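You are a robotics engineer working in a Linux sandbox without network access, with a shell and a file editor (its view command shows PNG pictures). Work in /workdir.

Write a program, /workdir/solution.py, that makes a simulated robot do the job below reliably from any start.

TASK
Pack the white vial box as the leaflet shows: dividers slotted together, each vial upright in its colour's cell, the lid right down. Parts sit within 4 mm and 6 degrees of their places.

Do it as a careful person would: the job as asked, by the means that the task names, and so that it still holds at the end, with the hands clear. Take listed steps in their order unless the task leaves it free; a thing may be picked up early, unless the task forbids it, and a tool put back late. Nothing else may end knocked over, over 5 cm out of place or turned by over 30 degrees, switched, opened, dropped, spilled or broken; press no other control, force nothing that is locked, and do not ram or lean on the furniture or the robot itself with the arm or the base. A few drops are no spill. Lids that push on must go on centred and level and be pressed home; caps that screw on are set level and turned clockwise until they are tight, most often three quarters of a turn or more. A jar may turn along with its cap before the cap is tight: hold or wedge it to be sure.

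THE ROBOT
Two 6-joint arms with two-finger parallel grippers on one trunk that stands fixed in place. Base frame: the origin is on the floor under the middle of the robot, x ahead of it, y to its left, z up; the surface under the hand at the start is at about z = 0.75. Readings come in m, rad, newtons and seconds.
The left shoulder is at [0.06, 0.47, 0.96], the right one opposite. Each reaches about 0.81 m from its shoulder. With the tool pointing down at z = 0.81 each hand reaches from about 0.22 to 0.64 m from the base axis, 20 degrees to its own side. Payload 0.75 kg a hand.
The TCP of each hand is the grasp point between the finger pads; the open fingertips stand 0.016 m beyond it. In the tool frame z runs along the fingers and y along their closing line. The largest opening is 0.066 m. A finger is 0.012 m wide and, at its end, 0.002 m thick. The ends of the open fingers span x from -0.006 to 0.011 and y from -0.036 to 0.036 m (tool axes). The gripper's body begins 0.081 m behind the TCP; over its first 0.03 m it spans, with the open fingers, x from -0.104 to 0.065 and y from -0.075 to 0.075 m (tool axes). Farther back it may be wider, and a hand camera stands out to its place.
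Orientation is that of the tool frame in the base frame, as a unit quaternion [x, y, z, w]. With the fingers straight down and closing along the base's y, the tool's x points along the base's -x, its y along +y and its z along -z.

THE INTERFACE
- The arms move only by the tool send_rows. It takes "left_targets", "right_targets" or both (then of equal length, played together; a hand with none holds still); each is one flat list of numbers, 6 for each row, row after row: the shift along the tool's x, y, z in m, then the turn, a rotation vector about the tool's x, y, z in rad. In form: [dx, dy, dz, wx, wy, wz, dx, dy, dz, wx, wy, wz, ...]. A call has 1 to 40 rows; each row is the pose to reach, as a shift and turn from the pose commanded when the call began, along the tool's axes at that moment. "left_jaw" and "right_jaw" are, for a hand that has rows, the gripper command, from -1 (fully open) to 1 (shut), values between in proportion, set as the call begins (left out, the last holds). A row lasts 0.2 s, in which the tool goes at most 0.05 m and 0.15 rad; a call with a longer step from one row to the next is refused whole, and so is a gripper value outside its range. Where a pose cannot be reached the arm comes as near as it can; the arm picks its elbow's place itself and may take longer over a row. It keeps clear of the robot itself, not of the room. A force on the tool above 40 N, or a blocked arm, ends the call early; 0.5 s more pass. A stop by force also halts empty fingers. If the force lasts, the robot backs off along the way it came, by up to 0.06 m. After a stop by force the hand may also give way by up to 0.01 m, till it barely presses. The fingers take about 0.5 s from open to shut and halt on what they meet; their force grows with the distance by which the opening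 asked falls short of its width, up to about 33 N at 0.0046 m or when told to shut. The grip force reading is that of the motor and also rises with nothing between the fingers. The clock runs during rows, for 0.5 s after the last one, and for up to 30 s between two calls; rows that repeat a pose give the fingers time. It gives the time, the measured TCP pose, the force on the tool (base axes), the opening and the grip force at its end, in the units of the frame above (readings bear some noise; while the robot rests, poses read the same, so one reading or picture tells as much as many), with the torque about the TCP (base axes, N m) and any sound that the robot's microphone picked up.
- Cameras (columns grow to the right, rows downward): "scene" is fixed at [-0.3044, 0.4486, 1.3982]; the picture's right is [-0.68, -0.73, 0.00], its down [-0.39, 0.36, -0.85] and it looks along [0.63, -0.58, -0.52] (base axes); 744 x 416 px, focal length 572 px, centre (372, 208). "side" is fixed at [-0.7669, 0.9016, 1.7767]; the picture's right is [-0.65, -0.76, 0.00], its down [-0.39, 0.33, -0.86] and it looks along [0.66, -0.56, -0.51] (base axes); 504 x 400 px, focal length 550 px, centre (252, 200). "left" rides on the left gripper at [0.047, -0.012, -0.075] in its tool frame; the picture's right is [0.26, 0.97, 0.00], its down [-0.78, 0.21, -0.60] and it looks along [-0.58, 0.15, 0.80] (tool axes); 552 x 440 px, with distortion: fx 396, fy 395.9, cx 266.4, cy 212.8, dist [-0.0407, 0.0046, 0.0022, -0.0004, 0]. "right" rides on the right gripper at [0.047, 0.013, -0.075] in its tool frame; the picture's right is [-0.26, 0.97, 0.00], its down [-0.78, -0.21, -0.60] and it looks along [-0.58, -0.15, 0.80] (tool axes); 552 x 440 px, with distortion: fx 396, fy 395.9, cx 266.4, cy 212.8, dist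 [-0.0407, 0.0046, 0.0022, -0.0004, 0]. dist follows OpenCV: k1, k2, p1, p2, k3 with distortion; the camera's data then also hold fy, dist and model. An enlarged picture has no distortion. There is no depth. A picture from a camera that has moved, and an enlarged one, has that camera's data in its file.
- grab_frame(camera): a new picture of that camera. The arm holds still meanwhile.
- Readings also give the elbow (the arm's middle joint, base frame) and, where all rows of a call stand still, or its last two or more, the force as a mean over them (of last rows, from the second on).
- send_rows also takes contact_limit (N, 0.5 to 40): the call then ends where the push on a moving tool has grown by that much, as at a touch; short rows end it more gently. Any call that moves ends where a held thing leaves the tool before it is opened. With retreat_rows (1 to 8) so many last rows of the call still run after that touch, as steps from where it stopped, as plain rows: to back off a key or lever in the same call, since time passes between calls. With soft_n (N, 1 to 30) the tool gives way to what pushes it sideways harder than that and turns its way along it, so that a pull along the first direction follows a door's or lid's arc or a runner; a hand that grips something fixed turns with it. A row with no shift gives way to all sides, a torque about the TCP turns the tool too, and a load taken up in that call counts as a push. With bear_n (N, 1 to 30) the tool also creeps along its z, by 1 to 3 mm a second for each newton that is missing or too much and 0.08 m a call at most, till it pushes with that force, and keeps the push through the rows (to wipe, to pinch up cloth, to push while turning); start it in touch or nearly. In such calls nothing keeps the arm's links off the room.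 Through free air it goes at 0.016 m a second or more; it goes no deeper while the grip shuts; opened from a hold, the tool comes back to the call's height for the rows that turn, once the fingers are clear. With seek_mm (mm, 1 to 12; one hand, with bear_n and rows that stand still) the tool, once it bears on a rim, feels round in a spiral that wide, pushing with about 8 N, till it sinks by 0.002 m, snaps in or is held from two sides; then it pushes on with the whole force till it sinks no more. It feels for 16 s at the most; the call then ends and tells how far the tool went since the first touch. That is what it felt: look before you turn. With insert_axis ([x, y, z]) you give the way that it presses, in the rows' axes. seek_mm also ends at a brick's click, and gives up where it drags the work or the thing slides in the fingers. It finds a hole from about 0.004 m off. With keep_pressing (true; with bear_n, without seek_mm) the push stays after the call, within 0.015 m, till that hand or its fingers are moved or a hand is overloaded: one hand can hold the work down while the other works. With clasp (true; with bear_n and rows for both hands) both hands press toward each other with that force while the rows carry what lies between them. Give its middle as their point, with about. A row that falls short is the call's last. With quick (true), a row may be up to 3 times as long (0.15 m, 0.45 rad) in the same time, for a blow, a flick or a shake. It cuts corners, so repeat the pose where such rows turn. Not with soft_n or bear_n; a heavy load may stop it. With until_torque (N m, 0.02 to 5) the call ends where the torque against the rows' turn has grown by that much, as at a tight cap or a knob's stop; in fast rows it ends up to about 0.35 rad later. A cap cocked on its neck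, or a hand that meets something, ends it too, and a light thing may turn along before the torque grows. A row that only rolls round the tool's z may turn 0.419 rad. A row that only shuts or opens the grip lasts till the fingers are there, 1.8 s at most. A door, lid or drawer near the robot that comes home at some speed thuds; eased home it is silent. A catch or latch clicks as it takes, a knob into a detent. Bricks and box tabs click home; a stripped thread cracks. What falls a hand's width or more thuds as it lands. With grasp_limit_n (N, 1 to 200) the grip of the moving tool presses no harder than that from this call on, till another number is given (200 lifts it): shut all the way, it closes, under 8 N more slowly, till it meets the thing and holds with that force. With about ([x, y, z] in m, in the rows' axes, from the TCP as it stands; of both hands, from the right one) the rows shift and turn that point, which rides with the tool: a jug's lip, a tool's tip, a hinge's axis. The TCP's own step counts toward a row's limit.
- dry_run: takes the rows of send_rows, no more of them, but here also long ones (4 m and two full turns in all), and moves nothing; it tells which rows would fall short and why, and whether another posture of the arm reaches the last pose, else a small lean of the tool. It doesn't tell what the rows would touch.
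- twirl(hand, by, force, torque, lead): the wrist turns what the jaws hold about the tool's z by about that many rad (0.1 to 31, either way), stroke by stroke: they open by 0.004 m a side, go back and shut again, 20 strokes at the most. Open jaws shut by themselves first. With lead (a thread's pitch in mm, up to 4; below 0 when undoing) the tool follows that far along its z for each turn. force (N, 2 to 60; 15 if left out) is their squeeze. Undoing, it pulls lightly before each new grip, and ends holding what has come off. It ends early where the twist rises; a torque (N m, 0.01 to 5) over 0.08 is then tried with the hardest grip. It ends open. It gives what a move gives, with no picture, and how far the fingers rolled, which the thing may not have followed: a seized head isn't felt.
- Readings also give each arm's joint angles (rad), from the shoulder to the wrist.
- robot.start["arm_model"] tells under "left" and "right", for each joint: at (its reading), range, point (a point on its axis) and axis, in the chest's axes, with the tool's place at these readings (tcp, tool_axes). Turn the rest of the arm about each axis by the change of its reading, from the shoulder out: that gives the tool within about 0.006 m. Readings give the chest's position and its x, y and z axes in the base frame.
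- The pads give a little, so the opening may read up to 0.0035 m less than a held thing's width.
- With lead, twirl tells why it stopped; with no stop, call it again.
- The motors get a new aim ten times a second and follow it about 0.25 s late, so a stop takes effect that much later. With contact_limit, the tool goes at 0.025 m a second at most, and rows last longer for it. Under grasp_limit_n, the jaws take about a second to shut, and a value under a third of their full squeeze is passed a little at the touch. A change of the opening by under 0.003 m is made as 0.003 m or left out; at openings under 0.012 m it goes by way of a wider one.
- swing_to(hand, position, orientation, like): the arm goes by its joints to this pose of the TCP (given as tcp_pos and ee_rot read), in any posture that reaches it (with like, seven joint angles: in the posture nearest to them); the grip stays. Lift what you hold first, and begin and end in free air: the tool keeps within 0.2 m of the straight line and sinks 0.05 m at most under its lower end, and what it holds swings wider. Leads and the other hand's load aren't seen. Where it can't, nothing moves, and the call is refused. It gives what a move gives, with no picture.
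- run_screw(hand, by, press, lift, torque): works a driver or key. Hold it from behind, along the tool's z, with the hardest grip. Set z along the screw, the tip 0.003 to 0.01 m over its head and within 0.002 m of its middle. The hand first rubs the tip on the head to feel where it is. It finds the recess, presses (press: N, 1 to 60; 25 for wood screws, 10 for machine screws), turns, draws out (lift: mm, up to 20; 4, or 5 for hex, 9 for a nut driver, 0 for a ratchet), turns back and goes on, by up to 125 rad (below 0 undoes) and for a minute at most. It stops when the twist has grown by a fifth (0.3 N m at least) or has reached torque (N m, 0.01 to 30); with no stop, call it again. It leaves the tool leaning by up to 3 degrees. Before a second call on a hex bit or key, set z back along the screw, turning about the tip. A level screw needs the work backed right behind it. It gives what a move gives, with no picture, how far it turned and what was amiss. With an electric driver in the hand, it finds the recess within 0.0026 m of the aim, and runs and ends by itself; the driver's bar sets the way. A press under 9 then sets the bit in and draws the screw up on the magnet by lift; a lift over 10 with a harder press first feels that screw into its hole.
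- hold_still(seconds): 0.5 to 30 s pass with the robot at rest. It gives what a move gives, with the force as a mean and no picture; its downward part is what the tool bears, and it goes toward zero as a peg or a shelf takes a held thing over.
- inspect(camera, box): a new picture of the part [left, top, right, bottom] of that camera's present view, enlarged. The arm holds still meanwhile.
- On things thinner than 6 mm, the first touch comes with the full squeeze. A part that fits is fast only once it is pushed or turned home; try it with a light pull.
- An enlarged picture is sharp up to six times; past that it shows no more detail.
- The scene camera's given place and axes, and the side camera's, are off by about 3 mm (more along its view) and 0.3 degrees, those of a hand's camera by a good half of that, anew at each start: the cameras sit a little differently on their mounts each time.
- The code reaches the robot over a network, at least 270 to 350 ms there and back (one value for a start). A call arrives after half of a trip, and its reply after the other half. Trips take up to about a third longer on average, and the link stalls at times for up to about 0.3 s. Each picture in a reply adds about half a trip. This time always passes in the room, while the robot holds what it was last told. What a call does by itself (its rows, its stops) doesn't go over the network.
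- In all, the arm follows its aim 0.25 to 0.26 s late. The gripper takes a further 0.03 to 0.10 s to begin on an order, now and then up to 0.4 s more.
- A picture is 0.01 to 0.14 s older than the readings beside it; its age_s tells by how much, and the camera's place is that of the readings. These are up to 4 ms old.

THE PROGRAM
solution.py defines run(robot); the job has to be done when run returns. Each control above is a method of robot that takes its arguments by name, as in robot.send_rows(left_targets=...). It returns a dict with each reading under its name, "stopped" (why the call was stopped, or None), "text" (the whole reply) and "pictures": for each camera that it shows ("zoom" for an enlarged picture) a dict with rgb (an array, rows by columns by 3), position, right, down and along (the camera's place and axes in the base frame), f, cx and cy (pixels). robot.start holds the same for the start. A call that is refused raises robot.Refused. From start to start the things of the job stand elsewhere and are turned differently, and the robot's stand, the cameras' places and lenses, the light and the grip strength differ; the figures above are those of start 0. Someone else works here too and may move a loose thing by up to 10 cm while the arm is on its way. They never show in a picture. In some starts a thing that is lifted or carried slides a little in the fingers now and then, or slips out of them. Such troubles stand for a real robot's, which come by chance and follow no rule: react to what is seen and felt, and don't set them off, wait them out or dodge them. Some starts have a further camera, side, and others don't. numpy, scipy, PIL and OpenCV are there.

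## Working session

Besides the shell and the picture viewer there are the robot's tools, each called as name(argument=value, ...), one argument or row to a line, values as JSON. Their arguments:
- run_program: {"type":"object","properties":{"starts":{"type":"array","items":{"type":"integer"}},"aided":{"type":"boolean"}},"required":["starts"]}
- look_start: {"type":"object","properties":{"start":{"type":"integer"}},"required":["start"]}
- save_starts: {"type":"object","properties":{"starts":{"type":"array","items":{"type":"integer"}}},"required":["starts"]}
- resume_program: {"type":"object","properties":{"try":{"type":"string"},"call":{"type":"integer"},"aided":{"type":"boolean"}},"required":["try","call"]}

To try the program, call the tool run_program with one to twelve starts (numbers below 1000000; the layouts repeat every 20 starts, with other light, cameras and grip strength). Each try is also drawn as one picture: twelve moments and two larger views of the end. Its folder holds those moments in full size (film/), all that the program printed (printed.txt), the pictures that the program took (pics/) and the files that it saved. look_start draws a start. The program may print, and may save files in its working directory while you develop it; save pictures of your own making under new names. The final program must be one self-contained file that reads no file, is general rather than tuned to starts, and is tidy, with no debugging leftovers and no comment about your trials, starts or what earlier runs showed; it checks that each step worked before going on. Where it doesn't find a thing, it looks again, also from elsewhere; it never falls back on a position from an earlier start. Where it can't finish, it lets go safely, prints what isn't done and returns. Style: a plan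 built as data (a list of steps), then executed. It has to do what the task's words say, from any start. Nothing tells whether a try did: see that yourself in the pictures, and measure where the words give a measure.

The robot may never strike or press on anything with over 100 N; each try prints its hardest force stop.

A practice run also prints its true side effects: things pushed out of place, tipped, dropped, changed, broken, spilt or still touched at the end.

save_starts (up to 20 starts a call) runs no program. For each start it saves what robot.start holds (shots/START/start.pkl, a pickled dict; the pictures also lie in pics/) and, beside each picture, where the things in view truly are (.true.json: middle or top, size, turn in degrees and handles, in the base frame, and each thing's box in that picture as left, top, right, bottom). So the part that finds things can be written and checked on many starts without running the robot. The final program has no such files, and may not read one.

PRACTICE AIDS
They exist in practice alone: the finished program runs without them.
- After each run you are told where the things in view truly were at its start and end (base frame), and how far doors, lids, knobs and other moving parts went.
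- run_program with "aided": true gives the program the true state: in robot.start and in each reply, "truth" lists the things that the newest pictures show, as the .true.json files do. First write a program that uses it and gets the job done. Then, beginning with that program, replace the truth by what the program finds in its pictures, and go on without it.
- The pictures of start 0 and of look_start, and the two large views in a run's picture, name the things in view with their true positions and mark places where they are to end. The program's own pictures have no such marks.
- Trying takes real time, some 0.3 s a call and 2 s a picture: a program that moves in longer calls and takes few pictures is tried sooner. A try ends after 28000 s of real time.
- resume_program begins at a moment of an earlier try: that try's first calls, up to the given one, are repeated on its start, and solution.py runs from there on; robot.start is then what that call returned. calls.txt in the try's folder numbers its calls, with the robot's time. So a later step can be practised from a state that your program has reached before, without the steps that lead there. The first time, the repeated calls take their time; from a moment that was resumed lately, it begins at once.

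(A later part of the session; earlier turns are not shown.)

run_program(
  starts=[11,31,51,10,30,12,17,19,39,59,79,99],
)

```text
start 11: the program ran to its end; ended at 215 s after 107 calls; force stops 0; side effects: none; picture: runs/040_start11/film.png
truly, at the start (base frame, m): white vial box middle [0.471, -0.011, 0.778], turned -96.0 degrees; long card divider middle [0.414, -0.227, 0.78], turned -98.0 degrees; short card divider middle [0.357, -0.172, 0.78], turned -98.0 degrees; short card divider middle [0.347, -0.237, 0.78], turned -98.0 degrees; short card divider middle [0.338, -0.302, 0.78], turned -98.0 degrees; white box lid middle [0.547, -0.18, 0.779], turned 35.0 degrees; red sealed vial middle [0.472, 0.265, 0.793], turned -90.0 degrees; red sealed vial middle [0.408, 0.215, 0.793], turned -90.0 degrees; yellow sealed vial middle [0.408, 0.315, 0.793], turned -90.0 degrees; yellow sealed vial middle [0.472, 0.165, 0.793], turned -90.0 degrees; green sealed vial middle [0.436, 0.124, 0.789], turned -113.0 degrees; green sealed vial middle [0.475, 0.44, 0.789], turned 3.0 degrees; blue sealed vial middle [0.472, 0.215, 0.793], turned -90.0 degrees; blue sealed vial middle [0.408, 0.265, 0.793], turned -90.0 degrees; divider holder middle [0.421, -0.248, 0.759], turned -98.0 degrees; vial stand middle [0.44, 0.24, 0.761], turned -90.0 degrees
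truly, at the end (base frame, m): white vial box middle [0.296, -0.054, 0.778], turned -96.0 degrees; long card divider middle [0.296, -0.053, 0.778], turned -96.0 degrees; short card divider middle [0.356, -0.172, 0.78], turned -98.0 degrees; short card divider middle [0.347, -0.237, 0.78], turned -98.0 degrees; short card divider middle [0.337, -0.302, 0.78], turned -98.0 degrees; white box lid middle [0.547, -0.18, 0.779], turned 35.0 degrees; red sealed vial middle [0.472, 0.265, 0.793], turned -90.0 degrees; red sealed vial middle [0.408, 0.215, 0.793], turned -90.0 degrees; yellow sealed vial middle [0.408, 0.315, 0.793], turned -90.0 degrees; yellow sealed vial middle [0.472, 0.165, 0.793], turned -90.0 degrees; green sealed vial middle [0.436, 0.124, 0.789], turned -113.0 degrees; green sealed vial middle [0.475, 0.44, 0.789], turned 3.0 degrees; blue sealed vial middle [0.472, 0.215, 0.793], turned -90.0 degrees; blue sealed vial middle [0.408, 0.265, 0.793], turned -90.0 degrees; divider holder middle [0.421, -0.248, 0.759], turned -98.0 degrees; vial stand middle [0.44, 0.24, 0.761], turned -90.0 degrees
FORCE left
END

start 31: the program ran to its end; ended at 213 s after 111 calls; force stops 0; side effects: none; picture: runs/040_start31/film.png
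truly, at the start (base frame, m): white vial box middle [0.471, -0.011, 0.778], turned -96.0 degrees; long card divider middle [0.414, -0.227, 0.78], turned -98.0 degrees; short card divider middle [0.357, -0.172, 0.78], turned -98.0 degrees; short card divider middle [0.347, -0.237, 0.78], turned -98.0 degrees; short card divider middle [0.338, -0.302, 0.78], turned -98.0 degrees; white box lid middle [0.547, -0.18, 0.779], turned 35.0 degrees; red sealed vial middle [0.472, 0.265, 0.793], turned -90.0 degrees; red sealed vial middle [0.408, 0.215, 0.793], turned -90.0 degrees; yellow sealed vial middle [0.408, 0.315, 0.793], turned -90.0 degrees; yellow sealed vial middle [0.472, 0.165, 0.793], turned -90.0 degrees; green sealed vial middle [0.436, 0.124, 0.789], turned -113.0 degrees; green sealed vial middle [0.475, 0.44, 0.789], turned 3.0 degrees; blue sealed vial middle [0.472, 0.215, 0.793], turned -90.0 degrees; blue sealed vial middle [0.408, 0.265, 0.793], turned -90.0 degrees; vial stand middle [0.44, 0.24, 0.761], turned -90.0 degrees; vial box leaflet middle [0.661, 0.227, 0.883], turned -101.0 degrees
truly, at the end (base frame, m): white vial box middle [0.291, -0.054, 0.778], turned -96.0 degrees; long card divider middle [0.291, -0.054, 0.778], turned -96.0 degrees; short card divider middle [0.354, -0.171, 0.78], turned -98.0 degrees; short card divider middle [0.344, -0.236, 0.78], turned -98.0 degrees; short card divider middle [0.334, -0.302, 0.78], turned -98.0 degrees; white box lid middle [0.546, -0.18, 0.779], turned 35.0 degrees; red sealed vial middle [0.472, 0.265, 0.793], turned -90.0 degrees; red sealed vial middle [0.408, 0.215, 0.793], turned -90.0 degrees; yellow sealed vial middle [0.408, 0.315, 0.793], turned -90.0 degrees; yellow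 sealed vial middle [0.472, 0.165, 0.793], turned -90.0 degrees; green sealed vial middle [0.436, 0.124, 0.789], turned -113.0 degrees; green sealed vial middle [0.475, 0.44, 0.789], turned 3.0 degrees; blue sealed vial middle [0.472, 0.215, 0.793], turned -90.0 degrees; blue sealed vial middle [0.408, 0.265, 0.793], turned -90.0 degrees; divider holder middle [0.419, -0.247, 0.759], turned -98.0 degrees; vial stand middle [0.44, 0.24, 0.761], turned -90.0 degrees
FORCE left
FORCE lift
END

start 51: the program ran to its end; ended at 203 s after 102 calls; force stops 0; side effects: none; picture: runs/040_start51/film.png
truly, at the start (base frame, m): white vial box middle [0.471, -0.011, 0.778], turned -96.0 degrees; long card divider middle [0.414, -0.226, 0.78], turned -98.0 degrees; short card divider middle [0.357, -0.172, 0.78], turned -98.0 degrees; short card divider middle [0.347, -0.237, 0.78], turned -98.0 degrees; short card divider middle [0.338, -0.302, 0.78], turned -98.0 degrees; white box lid middle [0.547, -0.18, 0.779], turned 35.0 degrees; red sealed vial middle [0.472, 0.265, 0.793], turned -90.0 degrees; red sealed vial middle [0.408, 0.215, 0.793], turned -90.0 degrees; yellow sealed vial middle [0.408, 0.315, 0.793], turned -90.0 degrees; yellow sealed vial middle [0.472, 0.165, 0.793], turned -90.0 degrees; green sealed vial middle [0.436, 0.124, 0.789], turned -113.0 degrees; green sealed vial middle [0.474, 0.44, 0.789], turned 3.0 degrees; blue sealed vial middle [0.472, 0.215, 0.793], turned -90.0 degrees; blue sealed vial middle [0.408, 0.265, 0.793], turned -90.0 degrees; vial stand middle [0.44, 0.24, 0.761], turned -90.0 degrees; divider holder middle [0.421, -0.248, 0.759], turned -98.0 degrees
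truly, at the end (base frame, m): white vial box middle [0.298, -0.053, 0.778], turned -96.0 degrees; long card divider middle [0.298, -0.053, 0.778], turned -96.0 degrees; short card divider middle [0.356, -0.172, 0.78], turned -98.0 degrees; short card divider middle [0.346, -0.237, 0.78], turned -98.0 degrees; short card divider middle [0.337, -0.302, 0.78], turned -98.0 degrees; white box lid middle [0.547, -0.18, 0.779], turned 35.0 degrees; red sealed vial middle [0.472, 0.265, 0.793], turned -90.0 degrees; red sealed vial middle [0.408, 0.215, 0.793], turned -90.0 degrees; yellow sealed vial middle [0.408, 0.315, 0.793], turned -90.0 degrees; yellow sealed vial middle [0.472, 0.165, 0.793], turned -90.0 degrees; green sealed vial middle [0.436, 0.124, 0.789], turned -113.0 degrees; green sealed vial middle [0.474, 0.44, 0.789], turned 3.0 degrees; blue sealed vial middle [0.472, 0.215, 0.793], turned -90.0 degrees; blue sealed vial middle [0.408, 0.265, 0.793], turned -90.0 degrees; divider holder middle [0.421, -0.248, 0.759], turned -98.0 degrees; vial stand middle [0.44, 0.24, 0.761], turned -90.0 degrees
FORCE left
FORCE lift
END

start 10: the program ran to its end; ended at 221 s after 113 calls; force stops 0; side effects: none; picture: runs/040_start10/film.png
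truly, at the start (base frame, m): white vial box middle [0.368, 0.0, 0.778], turned -108.0 degrees; long card divider middle [0.336, -0.219, 0.78], turned -85.0 degrees; short card divider middle [0.267, -0.18, 0.78], turned -85.0 degrees; short card divider middle [0.274, -0.245, 0.78], turned -85.0 degrees; white box lid middle [0.464, -0.231, 0.78], turned 33.0 degrees; red sealed vial middle [0.372, 0.265, 0.793], turned -90.0 degrees; red sealed vial middle [0.308, 0.215, 0.793], turned -90.0 degrees; yellow sealed vial middle [0.308, 0.315, 0.793], turned -90.0 degrees; yellow sealed vial middle [0.372, 0.165, 0.793], turned -90.0 degrees; green sealed vial middle [0.279, 0.109, 0.789], turned -152.0 degrees; green sealed vial middle [0.369, 0.354, 0.789], turned 104.0 degrees; blue sealed vial middle [0.372, 0.215, 0.793], turned -90.0 degrees; blue sealed vial middle [0.308, 0.265, 0.793], turned -90.0 degrees; divider holder middle [0.348, -0.238, 0.759], turned -85.0 degrees; vial cap middle [0.554, -0.093, 0.782], turned -90.0 degrees; vial cap middle [0.554, -0.05, 0.782], turned -90.0 degrees
truly, at the end (base frame, m): white vial box middle [0.339, -0.065, 0.778], turned -111.0 degrees; long card divider middle [0.339, -0.065, 0.778], turned -111.0 degrees; short card divider middle [0.267, -0.18, 0.78], turned -84.0 degrees; short card divider middle [0.28, -0.311, 0.78], turned -84.0 degrees; white box lid middle [0.464, -0.231, 0.78], turned 33.0 degrees; red sealed vial middle [0.372, 0.265, 0.793], turned -90.0 degrees; red sealed vial middle [0.308, 0.215, 0.793], turned -90.0 degrees; yellow sealed vial middle [0.308, 0.315, 0.793], turned -90.0 degrees; yellow sealed vial middle [0.372, 0.165, 0.793], turned -90.0 degrees; green sealed vial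 middle [0.279, 0.109, 0.789], turned -152.0 degrees; green sealed vial middle [0.369, 0.354, 0.789], turned 104.0 degrees; blue sealed vial middle [0.372, 0.215, 0.793], turned -90.0 degrees; blue sealed vial middle [0.308, 0.265, 0.793], turned -90.0 degrees; vial stand middle [0.34, 0.24, 0.761], turned -90.0 degrees; divider holder middle [0.348, -0.238, 0.759], turned -84.0 degrees; headspace cap middle [0.555, -0.314, 0.821], turned -90.0 degrees
FORCE left
draw the box near: the fingers missed the box
draw the box near: the box is not where it was
END

start 30: the program ran to its end; ended at 198 s after 101 calls; force stops 0; side effects: none; picture: runs/040_start30/film.png
truly, at the start (base frame, m): white vial box middle [0.368, 0.0, 0.778], turned -108.0 degrees; long card divider middle [0.336, -0.219, 0.78], turned -85.0 degrees; short card divider middle [0.267, -0.18, 0.78], turned -85.0 degrees; short card divider middle [0.274, -0.245, 0.78], turned -85.0 degrees; short card divider middle [0.28, -0.311, 0.78], turned -85.0 degrees; white box lid middle [0.464, -0.231, 0.78], turned 33.0 degrees; red sealed vial middle [0.372, 0.265, 0.793], turned -90.0 degrees; red sealed vial middle [0.308, 0.215, 0.793], turned -90.0 degrees; yellow sealed vial middle [0.308, 0.315, 0.793], turned -90.0 degrees; yellow sealed vial middle [0.372, 0.165, 0.793], turned -90.0 degrees; green sealed vial middle [0.279, 0.109, 0.789], turned -152.0 degrees; green sealed vial middle [0.369, 0.354, 0.789], turned 104.0 degrees; blue sealed vial middle [0.372, 0.215, 0.793], turned -90.0 degrees; blue sealed vial middle [0.308, 0.265, 0.793], turned -90.0 degrees; vial cap middle [0.554, -0.05, 0.782], turned -90.0 degrees; vial cap middle [0.554, -0.093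, 0.782], turned -90.0 degrees
truly, at the end (base frame, m): white vial box middle [0.296, -0.054, 0.778], turned -107.0 degrees; long card divider middle [0.297, -0.054, 0.778], turned -107.0 degrees; short card divider middle [0.267, -0.18, 0.78], turned -85.0 degrees; short card divider middle [0.273, -0.246, 0.78], turned -84.0 degrees; short card divider middle [0.28, -0.311, 0.78], turned -84.0 degrees; white box lid middle [0.464, -0.231, 0.78], turned 33.0 degrees; red sealed vial middle [0.372, 0.265, 0.793], turned -90.0 degrees; red sealed vial middle [0.308, 0.215, 0.793], turned -90.0 degrees; yellow sealed vial middle [0.308, 0.315, 0.793], turned -90.0 degrees; yellow sealed vial middle [0.372, 0.165, 0.793], turned -90.0 degrees; green sealed vial middle [0.279, 0.109, 0.789], turned -152.0 degrees; green sealed vial middle [0.369, 0.354, 0.789], turned 104.0 degrees; blue sealed vial middle [0.372, 0.215, 0.793], turned -90.0 degrees; blue sealed vial middle [0.308, 0.265, 0.793], turned -90.0 degrees; vial stand middle [0.34, 0.24, 0.761], turned -90.0 degrees; divider holder middle [0.348, -0.238, 0.759], turned -84.0 degrees
FORCE left
FORCE lift
END

start 12: the program ran to its end; ended at 185 s after 104 calls; force stops 0; side effects: none; picture: runs/040_start12/film.png
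truly, at the start (base frame, m): white vial box middle [0.419, -0.063, 0.778], turned -95.0 degrees; long card divider middle [0.383, -0.265, 0.78], turned -92.0 degrees; short card divider middle [0.319, -0.217, 0.78], turned -92.0 degrees; short card divider middle [0.317, -0.283, 0.78], turned -92.0 degrees; short card divider middle [0.315, -0.349, 0.78], turned -92.0 degrees; white box lid middle [0.531, -0.299, 0.779], turned -107.0 degrees; red sealed vial middle [0.422, 0.215, 0.793], turned -90.0 degrees; red sealed vial middle [0.358, 0.165, 0.793], turned -90.0 degrees; yellow sealed vial middle [0.358, 0.265, 0.793], turned -90.0 degrees; yellow sealed vial middle [0.413, 0.059, 0.789], turned 67.0 degrees; green sealed vial middle [0.235, -0.028, 0.789], turned -139.0 degrees; green sealed vial middle [0.422, 0.265, 0.793], turned -90.0 degrees; blue sealed vial middle [0.422, 0.165, 0.793], turned -90.0 degrees; blue sealed vial middle [0.358, 0.215, 0.793], turned -90.0 degrees; divider holder middle [0.392, -0.285, 0.759], turned -92.0 degrees; headspace cap middle [0.605, -0.26, 0.821], turned -90.0 degrees
truly, at the end (base frame, m): white vial box middle [0.369, -0.107, 0.778], turned -95.0 degrees; long card divider middle [0.369, -0.107, 0.778], turned -95.0 degrees; short card divider middle [0.318, -0.217, 0.78], turned -92.0 degrees; short card divider middle [0.316, -0.283, 0.78], turned -92.0 degrees; short card divider middle [0.314, -0.349, 0.78], turned -92.0 degrees; white box lid middle [0.531, -0.299, 0.779], turned -107.0 degrees; red sealed vial middle [0.422, 0.215, 0.793], turned -90.0 degrees; red sealed vial middle [0.358, 0.165, 0.793], turned -90.0 degrees; yellow sealed vial middle [0.358, 0.265, 0.793], turned -90.0 degrees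; yellow sealed vial middle [0.413, 0.059, 0.789], turned 67.0 degrees; green sealed vial middle [0.235, -0.028, 0.789], turned -139.0 degrees; green sealed vial middle [0.422, 0.265, 0.793], turned -90.0 degrees; blue sealed vial middle [0.422, 0.165, 0.793], turned -90.0 degrees; blue sealed vial middle [0.358, 0.215, 0.793], turned -90.0 degrees; divider holder middle [0.391, -0.285, 0.759], turned -92.0 degrees; vial stand middle [0.39, 0.19, 0.761], turned -90.0 degrees
FORCE lift
END

start 17: the program ran to its end; ended at 217 s after 121 calls; force stops 0; side effects: none; picture: runs/040_start17/film.png
truly, at the start (base frame, m): white vial box middle [0.418, -0.049, 0.778], turned -86.0 degrees; long card divider middle [0.356, -0.273, 0.78], turned -104.0 degrees; short card divider middle [0.304, -0.213, 0.78], turned -104.0 degrees; short card divider middle [0.288, -0.277, 0.78], turned -104.0 degrees; short card divider middle [0.272, -0.341, 0.78], turned -104.0 degrees; white box lid middle [0.48, -0.353, 0.779], turned 69.0 degrees; red sealed vial middle [0.422, 0.215, 0.793], turned -90.0 degrees; red sealed vial middle [0.358, 0.165, 0.793], turned -90.0 degrees; yellow sealed vial middle [0.358, 0.265, 0.793], turned -90.0 degrees; yellow sealed vial middle [0.422, 0.115, 0.793], turned -90.0 degrees; green sealed vial middle [0.359, 0.055, 0.789], turned 33.0 degrees; green sealed vial middle [0.422, 0.265, 0.793], turned -90.0 degrees; blue sealed vial middle [0.422, 0.165, 0.793], turned -90.0 degrees; blue sealed vial middle [0.358, 0.215, 0.793], turned -90.0 degrees; vial stand middle [0.39, 0.19, 0.761], turned -90.0 degrees; vial box leaflet middle [0.64, 0.208, 0.883], turned -83.0 degrees
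truly, at the end (base frame, m): white vial box middle [0.381, -0.102, 0.778], turned -83.0 degrees; long card divider middle [0.381, -0.103, 0.778], turned -83.0 degrees; short card divider middle [0.303, -0.213, 0.78], turned -104.0 degrees; short card divider middle [0.288, -0.277, 0.78], turned -104.0 degrees; short card divider middle [0.272, -0.341, 0.78], turned -104.0 degrees; white box lid middle [0.48, -0.352, 0.779], turned 68.0 degrees; red sealed vial middle [0.422, 0.215, 0.793], turned -90.0 degrees; red sealed vial middle [0.358, 0.165, 0.793], turned -90.0 degrees; yellow sealed vial middle [0.358, 0.265, 0.793], turned -90.0 degrees; yellow sealed vial middle [0.422, 0.115, 0.793], turned -90.0 degrees; green sealed vial middle [0.359, 0.055, 0.789], turned 33.0 degrees; green sealed vial middle [0.422, 0.265, 0.793], turned -90.0 degrees; blue sealed vial middle [0.422, 0.165, 0.793], turned -90.0 degrees; blue sealed vial middle [0.358, 0.215, 0.793], turned -90.0 degrees; divider holder middle [0.36, -0.295, 0.759], turned -104.0 degrees; vial stand middle [0.39, 0.19, 0.761], turned -90.0 degrees
FORCE left
FORCE lift
draw the box near: the box is not where it was
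END

start 19: the program ran to its end; ended at 294 s after 128 calls; force stops 0; side effects: none; picture: runs/040_start19/film.png
truly, at the start (base frame, m): white vial box middle [0.375, -0.097, 0.778], turned -80.0 degrees; long card divider middle [0.308, -0.313, 0.78], turned -95.0 degrees; short card divider middle [0.247, -0.261, 0.78], turned -95.0 degrees; short card divider middle [0.241, -0.327, 0.78], turned -95.0 degrees; short card divider middle [0.235, -0.392, 0.78], turned -95.0 degrees; white box lid middle [0.426, -0.298, 0.78], turned 97.0 degrees; red sealed vial middle [0.372, 0.165, 0.793], turned -90.0 degrees; red sealed vial middle [0.308, 0.115, 0.793], turned -90.0 degrees; yellow sealed vial middle [0.308, 0.215, 0.793], turned -90.0 degrees; yellow sealed vial middle [0.372, 0.065, 0.793], turned -90.0 degrees; green sealed vial middle [0.301, -0.094, 0.761], turned 98.0 degrees; green sealed vial middle [0.345, 0.252, 0.789], turned -84.0 degrees; blue sealed vial middle [0.372, 0.115, 0.793], turned -90.0 degrees; blue sealed vial middle [0.308, 0.165, 0.793], turned -90.0 degrees; vial stand middle [0.34, 0.14, 0.761], turned -90.0 degrees; headspace cap middle [0.555, -0.31, 0.821], turned -90.0 degrees
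truly, at the end (base frame, m): white vial box middle [0.375, -0.097, 0.778], turned -80.0 degrees; long card divider middle [0.308, -0.313, 0.78], turned -95.0 degrees; short card divider middle [0.247, -0.261, 0.78], turned -95.0 degrees; short card divider middle [0.241, -0.327, 0.78], turned -95.0 degrees; short card divider middle [0.235, -0.392, 0.78], turned -95.0 degrees; white box lid middle [0.426, -0.298, 0.78], turned 97.0 degrees; red sealed vial middle [0.372, 0.165, 0.793], turned -90.0 degrees; red sealed vial middle [0.308, 0.115, 0.793], turned -90.0 degrees; yellow sealed vial middle [0.308, 0.215, 0.793], turned -90.0 degrees; yellow sealed vial middle [0.372, 0.065, 0.793], turned -90.0 degrees; green sealed vial middle [0.279, -0.046, 0.789], turned 146.0 degrees; green sealed vial middle [0.345, 0.252, 0.789], turned -84.0 degrees; blue sealed vial middle [0.372, 0.115, 0.793], turned -90.0 degrees; blue sealed vial middle [0.308, 0.165, 0.793], turned -90.0 degrees; divider holder middle [0.316, -0.334, 0.759], turned -95.0 degrees; vial stand middle [0.34, 0.14, 0.761], turned -90.0 degrees
FORCE 35 0
other end
END

start 39: the program ran to its end; ended at 243 s after 128 calls; force stops 0; side effects: none; picture: runs/040_start39/film.png
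truly, at the start (base frame, m): white vial box middle [0.375, -0.097, 0.778], turned -80.0 degrees; long card divider middle [0.308, -0.313, 0.78], turned -95.0 degrees; short card divider middle [0.247, -0.261, 0.78], turned -95.0 degrees; short card divider middle [0.241, -0.327, 0.78], turned -95.0 degrees; short card divider middle [0.235, -0.392, 0.78], turned -95.0 degrees; white box lid middle [0.426, -0.298, 0.78], turned 97.0 degrees; red sealed vial middle [0.372, 0.165, 0.793], turned -90.0 degrees; red sealed vial middle [0.308, 0.115, 0.793], turned -90.0 degrees; yellow sealed vial middle [0.308, 0.215, 0.793], turned -90.0 degrees; yellow sealed vial middle [0.372, 0.065, 0.793], turned -90.0 degrees; green sealed vial middle [0.301, -0.094, 0.761], turned 98.0 degrees; green sealed vial middle [0.345, 0.252, 0.789], turned -84.0 degrees; blue sealed vial middle [0.372, 0.115, 0.793], turned -90.0 degrees; blue sealed vial middle [0.308, 0.165, 0.793], turned -90.0 degrees; vial stand middle [0.34, 0.14, 0.761], turned -90.0 degrees; vial box leaflet middle [0.588, 0.14, 0.883], turned -85.0 degrees
truly, at the end (base frame, m): white vial box middle [0.375, -0.097, 0.778], turned -80.0 degrees; long card divider middle [0.308, -0.313, 0.78], turned -95.0 degrees; short card divider middle [0.247, -0.261, 0.78], turned -95.0 degrees; short card divider middle [0.241, -0.327, 0.78], turned -95.0 degrees; short card divider middle [0.235, -0.392, 0.78], turned -95.0 degrees; white box lid middle [0.426, -0.298, 0.78], turned 97.0 degrees; red sealed vial middle [0.372, 0.165, 0.793], turned -90.0 degrees; red sealed vial middle [0.308, 0.115, 0.793], turned -90.0 degrees; yellow sealed vial middle [0.308, 0.215, 0.793], turned -90.0 degrees; yellow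 sealed vial middle [0.372, 0.065, 0.793], turned -90.0 degrees; green sealed vial middle [0.28, -0.047, 0.789], turned 145.0 degrees; green sealed vial middle [0.345, 0.252, 0.789], turned -84.0 degrees; blue sealed vial middle [0.372, 0.115, 0.793], turned -90.0 degrees; blue sealed vial middle [0.308, 0.165, 0.793], turned -90.0 degrees; divider holder middle [0.316, -0.334, 0.759], turned -95.0 degrees; vial stand middle [0.34, 0.14, 0.761], turned -90.0 degrees
FORCE -30 0
END

start 59: the program ran to its end; ended at 252 s after 129 calls; force stops 0; side effects: none; picture: runs/040_start59/film.png
truly, at the start (base frame, m): white vial box middle [0.375, -0.097, 0.778], turned -80.0 degrees; long card divider middle [0.308, -0.313, 0.78], turned -95.0 degrees; short card divider middle [0.247, -0.261, 0.78], turned -95.0 degrees; short card divider middle [0.241, -0.327, 0.78], turned -95.0 degrees; short card divider middle [0.235, -0.392, 0.78], turned -95.0 degrees; white box lid middle [0.426, -0.298, 0.78], turned 97.0 degrees; red sealed vial middle [0.372, 0.165, 0.793], turned -90.0 degrees; red sealed vial middle [0.308, 0.115, 0.793], turned -90.0 degrees; yellow sealed vial middle [0.308, 0.215, 0.793], turned -90.0 degrees; yellow sealed vial middle [0.372, 0.065, 0.793], turned -90.0 degrees; green sealed vial middle [0.301, -0.094, 0.761], turned 98.0 degrees; green sealed vial middle [0.345, 0.252, 0.789], turned -84.0 degrees; blue sealed vial middle [0.372, 0.115, 0.793], turned -90.0 degrees; blue sealed vial middle [0.308, 0.165, 0.793], turned -90.0 degrees; vial cap middle [0.554, -0.15, 0.782], turned -90.0 degrees; vial cap middle [0.554, -0.193, 0.782], turned -90.0 degrees
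truly, at the end (base frame, m): white vial box middle [0.375, -0.097, 0.778], turned -80.0 degrees; long card divider middle [0.308, -0.313, 0.78], turned -95.0 degrees; short card divider middle [0.247, -0.261, 0.78], turned -95.0 degrees; short card divider middle [0.241, -0.327, 0.78], turned -95.0 degrees; short card divider middle [0.235, -0.392, 0.78], turned -95.0 degrees; white box lid middle [0.426, -0.298, 0.78], turned 97.0 degrees; red sealed vial middle [0.372, 0.165, 0.793], turned -90.0 degrees; red sealed vial middle [0.308, 0.115, 0.793], turned -90.0 degrees; yellow sealed vial middle [0.308, 0.215, 0.793], turned -90.0 degrees; yellow sealed vial middle [0.372, 0.065, 0.793], turned -90.0 degrees; green sealed vial middle [0.28, -0.048, 0.789], turned 145.0 degrees; green sealed vial middle [0.345, 0.252, 0.789], turned -84.0 degrees; blue sealed vial middle [0.372, 0.115, 0.793], turned -90.0 degrees; blue sealed vial middle [0.308, 0.165, 0.793], turned -90.0 degrees; divider holder middle [0.316, -0.334, 0.759], turned -95.0 degrees; vial stand middle [0.34, 0.14, 0.761], turned -90.0 degrees
FORCE 14 12
END

start 79: the program ran to its end; ended at 251 s after 124 calls; force stops 0; side effects: none; picture: runs/040_start79/film.png
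truly, at the start (base frame, m): white vial box middle [0.375, -0.097, 0.778], turned -80.0 degrees; long card divider middle [0.308, -0.313, 0.78], turned -95.0 degrees; short card divider middle [0.247, -0.261, 0.78], turned -95.0 degrees; short card divider middle [0.241, -0.327, 0.78], turned -95.0 degrees; short card divider middle [0.235, -0.392, 0.78], turned -95.0 degrees; white box lid middle [0.426, -0.298, 0.78], turned 97.0 degrees; red sealed vial middle [0.372, 0.165, 0.793], turned -90.0 degrees; red sealed vial middle [0.308, 0.115, 0.793], turned -90.0 degrees; yellow sealed vial middle [0.308, 0.215, 0.793], turned -90.0 degrees; yellow sealed vial middle [0.372, 0.065, 0.793], turned -90.0 degrees; green sealed vial middle [0.301, -0.094, 0.761], turned 98.0 degrees; green sealed vial middle [0.345, 0.252, 0.789], turned -84.0 degrees; blue sealed vial middle [0.372, 0.115, 0.793], turned -90.0 degrees; blue sealed vial middle [0.308, 0.165, 0.793], turned -90.0 degrees; vial stand middle [0.34, 0.14, 0.761], turned -90.0 degrees; vial box leaflet middle [0.588, 0.14, 0.883], turned -85.0 degrees
truly, at the end (base frame, m): white vial box middle [0.375, -0.097, 0.778], turned -80.0 degrees; long card divider middle [0.308, -0.313, 0.78], turned -95.0 degrees; short card divider middle [0.247, -0.261, 0.78], turned -95.0 degrees; short card divider middle [0.241, -0.327, 0.78], turned -95.0 degrees; short card divider middle [0.235, -0.392, 0.78], turned -95.0 degrees; white box lid middle [0.426, -0.298, 0.78], turned 97.0 degrees; red sealed vial middle [0.372, 0.165, 0.793], turned -90.0 degrees; red sealed vial middle [0.308, 0.115, 0.793], turned -90.0 degrees; yellow sealed vial middle [0.308, 0.215, 0.793], turned -90.0 degrees; yellow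 sealed vial middle [0.372, 0.065, 0.793], turned -90.0 degrees; green sealed vial middle [0.279, -0.047, 0.789], turned 144.0 degrees; green sealed vial middle [0.345, 0.252, 0.789], turned -84.0 degrees; blue sealed vial middle [0.372, 0.115, 0.793], turned -90.0 degrees; blue sealed vial middle [0.308, 0.165, 0.793], turned -90.0 degrees; divider holder middle [0.316, -0.334, 0.759], turned -95.0 degrees; vial stand middle [0.34, 0.14, 0.761], turned -90.0 degrees
FORCE -14 -24
END

start 99: the program ran to its end; ended at 264 s after 125 calls; force stops 0; side effects: none; picture: runs/040_start99/film.png
truly, at the start (base frame, m): white vial box middle [0.375, -0.097, 0.778], turned -80.0 degrees; long card divider middle [0.308, -0.313, 0.78], turned -95.0 degrees; short card divider middle [0.247, -0.261, 0.78], turned -95.0 degrees; short card divider middle [0.241, -0.327, 0.78], turned -95.0 degrees; short card divider middle [0.235, -0.392, 0.78], turned -95.0 degrees; white box lid middle [0.426, -0.298, 0.78], turned 97.0 degrees; red sealed vial middle [0.372, 0.165, 0.793], turned -90.0 degrees; red sealed vial middle [0.308, 0.115, 0.793], turned -90.0 degrees; yellow sealed vial middle [0.308, 0.215, 0.793], turned -90.0 degrees; yellow sealed vial middle [0.372, 0.065, 0.793], turned -90.0 degrees; green sealed vial middle [0.301, -0.094, 0.761], turned 98.0 degrees; green sealed vial middle [0.345, 0.252, 0.789], turned -84.0 degrees; blue sealed vial middle [0.372, 0.115, 0.793], turned -90.0 degrees; blue sealed vial middle [0.308, 0.165, 0.793], turned -90.0 degrees; headspace cap middle [0.555, -0.31, 0.821], turned -90.0 degrees; divider holder middle [0.316, -0.334, 0.759], turned -95.0 degrees
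truly, at the end (base frame, m): white vial box middle [0.375, -0.097, 0.778], turned -80.0 degrees; long card divider middle [0.308, -0.313, 0.78], turned -95.0 degrees; short card divider middle [0.247, -0.261, 0.78], turned -95.0 degrees; short card divider middle [0.241, -0.327, 0.78], turned -95.0 degrees; short card divider middle [0.235, -0.392, 0.78], turned -95.0 degrees; white box lid middle [0.426, -0.298, 0.78], turned 97.0 degrees; red sealed vial middle [0.372, 0.165, 0.793], turned -90.0 degrees; red sealed vial middle [0.308, 0.115, 0.793], turned -90.0 degrees; yellow sealed vial middle [0.308, 0.215, 0.793], turned -90.0 degrees; yellow sealed vial middle [0.372, 0.065, 0.793], turned -90.0 degrees; green sealed vial middle [0.279, -0.047, 0.789], turned 145.0 degrees; green sealed vial middle [0.345, 0.252, 0.789], turned -84.0 degrees; blue sealed vial middle [0.372, 0.115, 0.793], turned -90.0 degrees; blue sealed vial middle [0.308, 0.165, 0.793], turned -90.0 degrees; divider holder middle [0.316, -0.334, 0.759], turned -95.0 degrees; vial stand middle [0.34, 0.14, 0.761], turned -90.0 degrees
FORCE 35 0
other end
END
```

```bash
cd /workdir && sed -n '/draw the box near/,/long divider/p' runs/040_start10/log.txt | grep -v "^.\{12\}     [a-z]* \(None\|red\|yellow\|green\|blue\)" | head -70; grep -A1 "SEARCH find_box" runs/040_start10/log.txt; echo; sed -n '/draw the box near/,/long divider/p' runs/040_start17/log.txt | grep -v "^.\{12\}     \(st\|ho\|li\|lo\|sh\|vi\)[a-z]* \(None\|red\|yellow\|green\|blue\)" | head -50
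```

```text
[ 50   103] ==== draw the box near
[ 51   117]   move l [372.  25. 866.] lean 0 miss [2.4 1.4 0. ] [-0.3  0.1 -0.4] gap 66.0
[ 53   118]   o01 l box  [-0.5 -0.2 -0.4  0.1  0.1 -0.1] ev 0.74 weak 0.67 n [281  92   5]
[ 54   120]   move l [377.  27. 838.] lean 0 miss [-0.9  0.5 -1.1] [ 0.3  0.1 -0.1] gap 66.0
[ 55   122]   glide z 65.2 miss [ 1.2 -0.   0.5] rot [ 0.2  0.  -0.1] F [ 3.2 -1.5  1.8]
[ 56   124]   glide z 58.9 miss [-0.7 -0.8 -0.2] rot [ 0.2  0.  -0.1] F [ 0.6 -1.3  2.4]
[ 57   125]   glide z 49.6 miss [-1.2  0.2 -1.5] rot [ 0.3  0.2 -0.1] F [ 1.4 -0.6  1.5]
[ 58   126]   glide z 40.0 miss [-0.3 -1.1  0.7] rot [ 0.2  0.  -0.1] F [0.5 0.1 2.8]
[ 59   130]   grip l 0 -> 0.0 16.0
[ 59   130] PRINT draw the box near: the fingers missed the box
[ 60   131]   grip l 8.0 -> 8.0 0.0
[ 61   133]   move l [371.  27. 866.] lean 0 miss [ 0.7 -1.   1.7] [-0.3 -0.4  0. ] gap 8.0
[ 62   136]   move l [300. 340. 950.] lean 0 miss [-1.2  0.9 -1.7] [0.3 0.4 0.1] gap 65.6
[ 63   140]   move r [355. -26. 866.] lean 0 miss [ 2.8 -0.5 -2. ] [-0.1  0.2  0.1] gap 66.0
[ 65   141]   o02 r box  [ 0.1 -2.8  1.2  0.1 -0.1 -3.1] ev 0.22 weak 0.03 n [283  94   4]
[ 67   143]   o03 r box  [-14.4  -2.1   1.8  -0.1   0.2  -3.4] ev 0.17 weak 0.08 n [231 125   8]
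[ 69   146]   o04 r box  [-1.2 -0.4 -0.3  0.   0.1  0.5] ev 0.15 weak 0.08 n [272 135  11]
[ 69   146] PRINT draw the box near: the box is not where it was
[ 69   146] SEARCH find_box
[ 70   149]   move r [ 300. -340.  950.] lean 0 miss [-1.8 -0.6 -3.5] [-0.1  0.6  0.1] gap 66.0
[ 79   162] ==== long divider
[ 69   146] SEARCH find_box
[ 70   149]   move r [ 300. -340.  950.] lean 0 miss [-1.8 -0.6 -3.5] [-0.1  0.6  0.1] gap 66.0

[ 50    84] ==== draw the box near
[ 51    95]   move l [409.   8. 866.] lean 24 miss [ 0.1  0.8 -3.5] [ 0.1  0.  -0.5] gap 66.0
[ 53    97]   o01 l box  [ 2.8 -1.8  0.8  0.  -0.   0.1] ev 0.07 weak 0.07 n [227 102   8]
[ 55    99]   o02 l box  [ 4.1 -1.   1.6 -0.  -0.5  5.6] ev 0.13 weak 0.14 n [155  90   8]
[ 57   101]   o03 l box  [ 0.3  0.9  0.4 -0.   0.  -0.4] ev 0.08 weak 0.08 n [221 107  10]
[ 57   101] PRINT draw the box near: the box is not where it was
[ 57   101] SEARCH find_box
[ 58   105]   move l [300. 340. 950.] lean 0 miss [-0.9  0.8 -2.5] [0.3 0.4 0. ] gap 66.0
[ 67   119]      box None [436.6  16.  749.9] -83 0.08
[ 68   128]   move r [444. -43. 866.] lean 24 miss [ 4.2 -0.  -2.9] [ 0.2 -0.3  0.4] gap 66.0
[ 70   130]   o04 r box  [ 0.5 -1.  -0.1 -0.2 -0.  -0.1] ev 0.76 weak 0.77 n [251  97   6]
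[ 71   133]   move r [445. -20. 839.] lean 24 miss [ 1.  -0.1 -2. ] [-0.2 -0.   0.1] gap 66.0
[ 72   134]   glide z 66.3 miss [-0.9 -1.  -0.4] rot [-0.2  0.   0.1] F [1.2 0.7 2.8]
[ 73   136]   glide z 56.6 miss [0.4 1.  2.3] rot [-0.  -0.1  0.1] F [-2.6 -3.2  1.1]
[ 74   137]   glide z 49.8 miss [ 0.6  0.6 -1.5] rot [ 0.2 -0.1  0.1] F [-1.6 -1.4  2.5]
[ 75   139]   glide z 41.3 miss [ 0.3  0.2 -0.4] rot [ 0.1 -0.   0.2] F [-1.9 -0.4  2. ]
[ 76   141]   grip r 0 -> 54.9 8.7
[ 79   153]   move r [ 379. -137.  811.] lean 24 miss [-0.3 -0.2 -0.4] [-0.   0.   0.2] gap 54.9
[ 80   155]   move r [ 379. -137.  804.] lean 24 miss [ 0.3 -0.9 -2.2] [-0.1  0.4  0.2] gap 54.9
[ 81   156]   grip r 66.0 -> 65.8 0.0
[ 82   158]   move r [ 379. -137.  832.] lean 24 miss [0.2 0.1 0.1] [-0.1 -0.2  0.3] gap 65.8
[ 83   160]   move r [ 379. -137.  868.] lean 24 miss [ 0.1 -0.5 -0.9] [ 0.  -0.2  0.2] gap 65.8
[ 85   161]   o05 r box  [ 1.   0.   0.3 -0.2 -0.  -0.4] ev 0.75 weak 0.54 n [220  52   0]
[ 85   161] ==== long divider
```

```bash
cd /workdir && ls && wc -l src/*.py && head -40 src/10_geometry.py && cat build.py
```

```text
base.py
boxposes.pkl
build.py
cal1.pkl
cal1.py
cal2.py
cal3.py
dbg.py
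dev.py
ed.py
geo2.py
geo3.py
geo_box.py
geofit.py
kin.py
lay.py
mock.py
mockf.py
mockg.py
mont.py
ob.py
par.sh
pics
plan_view.py
rep.py
runs
shots
solution.py
src
st.py
start0
t.py
t1.py
t2.py
t3.py
t4.py
t5.py
t6.py
t7.py
t8.py
t9.py
v
x1.py
x2.py
x3.py
x4.py
x5.py
x6.py
x7.py
x8.py
   90 src/10_geometry.py
  237 src/20_shapes.py
  222 src/30_vision.py
  167 src/35_finding.py
  264 src/40_arm.py
   61 src/45_calibration.py
  266 src/50_bench.py
  295 src/60_handling.py
  287 src/65_steps.py
   46 src/70_plan.py
 1935 total
import dataclasses
import functools
import itertools

import cv2
import numpy as np
from scipy.linalg import block_diag
from scipy.ndimage import gaussian_filter1d
from scipy.optimize import least_squares
from scipy.spatial import ConvexHull
from scipy.spatial.transform import Rotation

MM = 0.001
DEG = np.pi / 180
UP = np.array([0.0, 0.0, 1.0])
TABLE = 0.75
OVERHEAD = TABLE + 0.1     # what is this high passes over all the things of the job
CRUISE = TABLE + 0.2       # height of a hand that looks about or waits
TRUNK = 0.2, 0.865         # the hands keep ahead of this x or above this z, off the robot's platform


# ---------------------------------------------------------------- poses (4 x 4 matrices)

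def pose(position=(0, 0, 0), axes=np.eye(3)):
    matrix = np.eye(4)
    matrix[:3, :3], matrix[:3, 3] = axes, position
    return matrix


def shift(x=0.0, y=0.0, z=0.0):
    return pose((x, y, z))


def turn(x=0.0, y=0.0, z=0.0):
    return pose(axes=Rotation.from_rotvec((x, y, z)).as_matrix())


def inv(matrix):
    return pose(-matrix[:3, :3].T @ matrix[:3, 3], matrix[:3, :3].T)

import glob,sys
s=''.join(open(f).read() for f in sorted(glob.glob('/workdir/src/*.py')))
for extra in sys.argv[1:]: s+='\n\n'+open(extra).read()
open('/workdir/solution.py','w').write(s)
```

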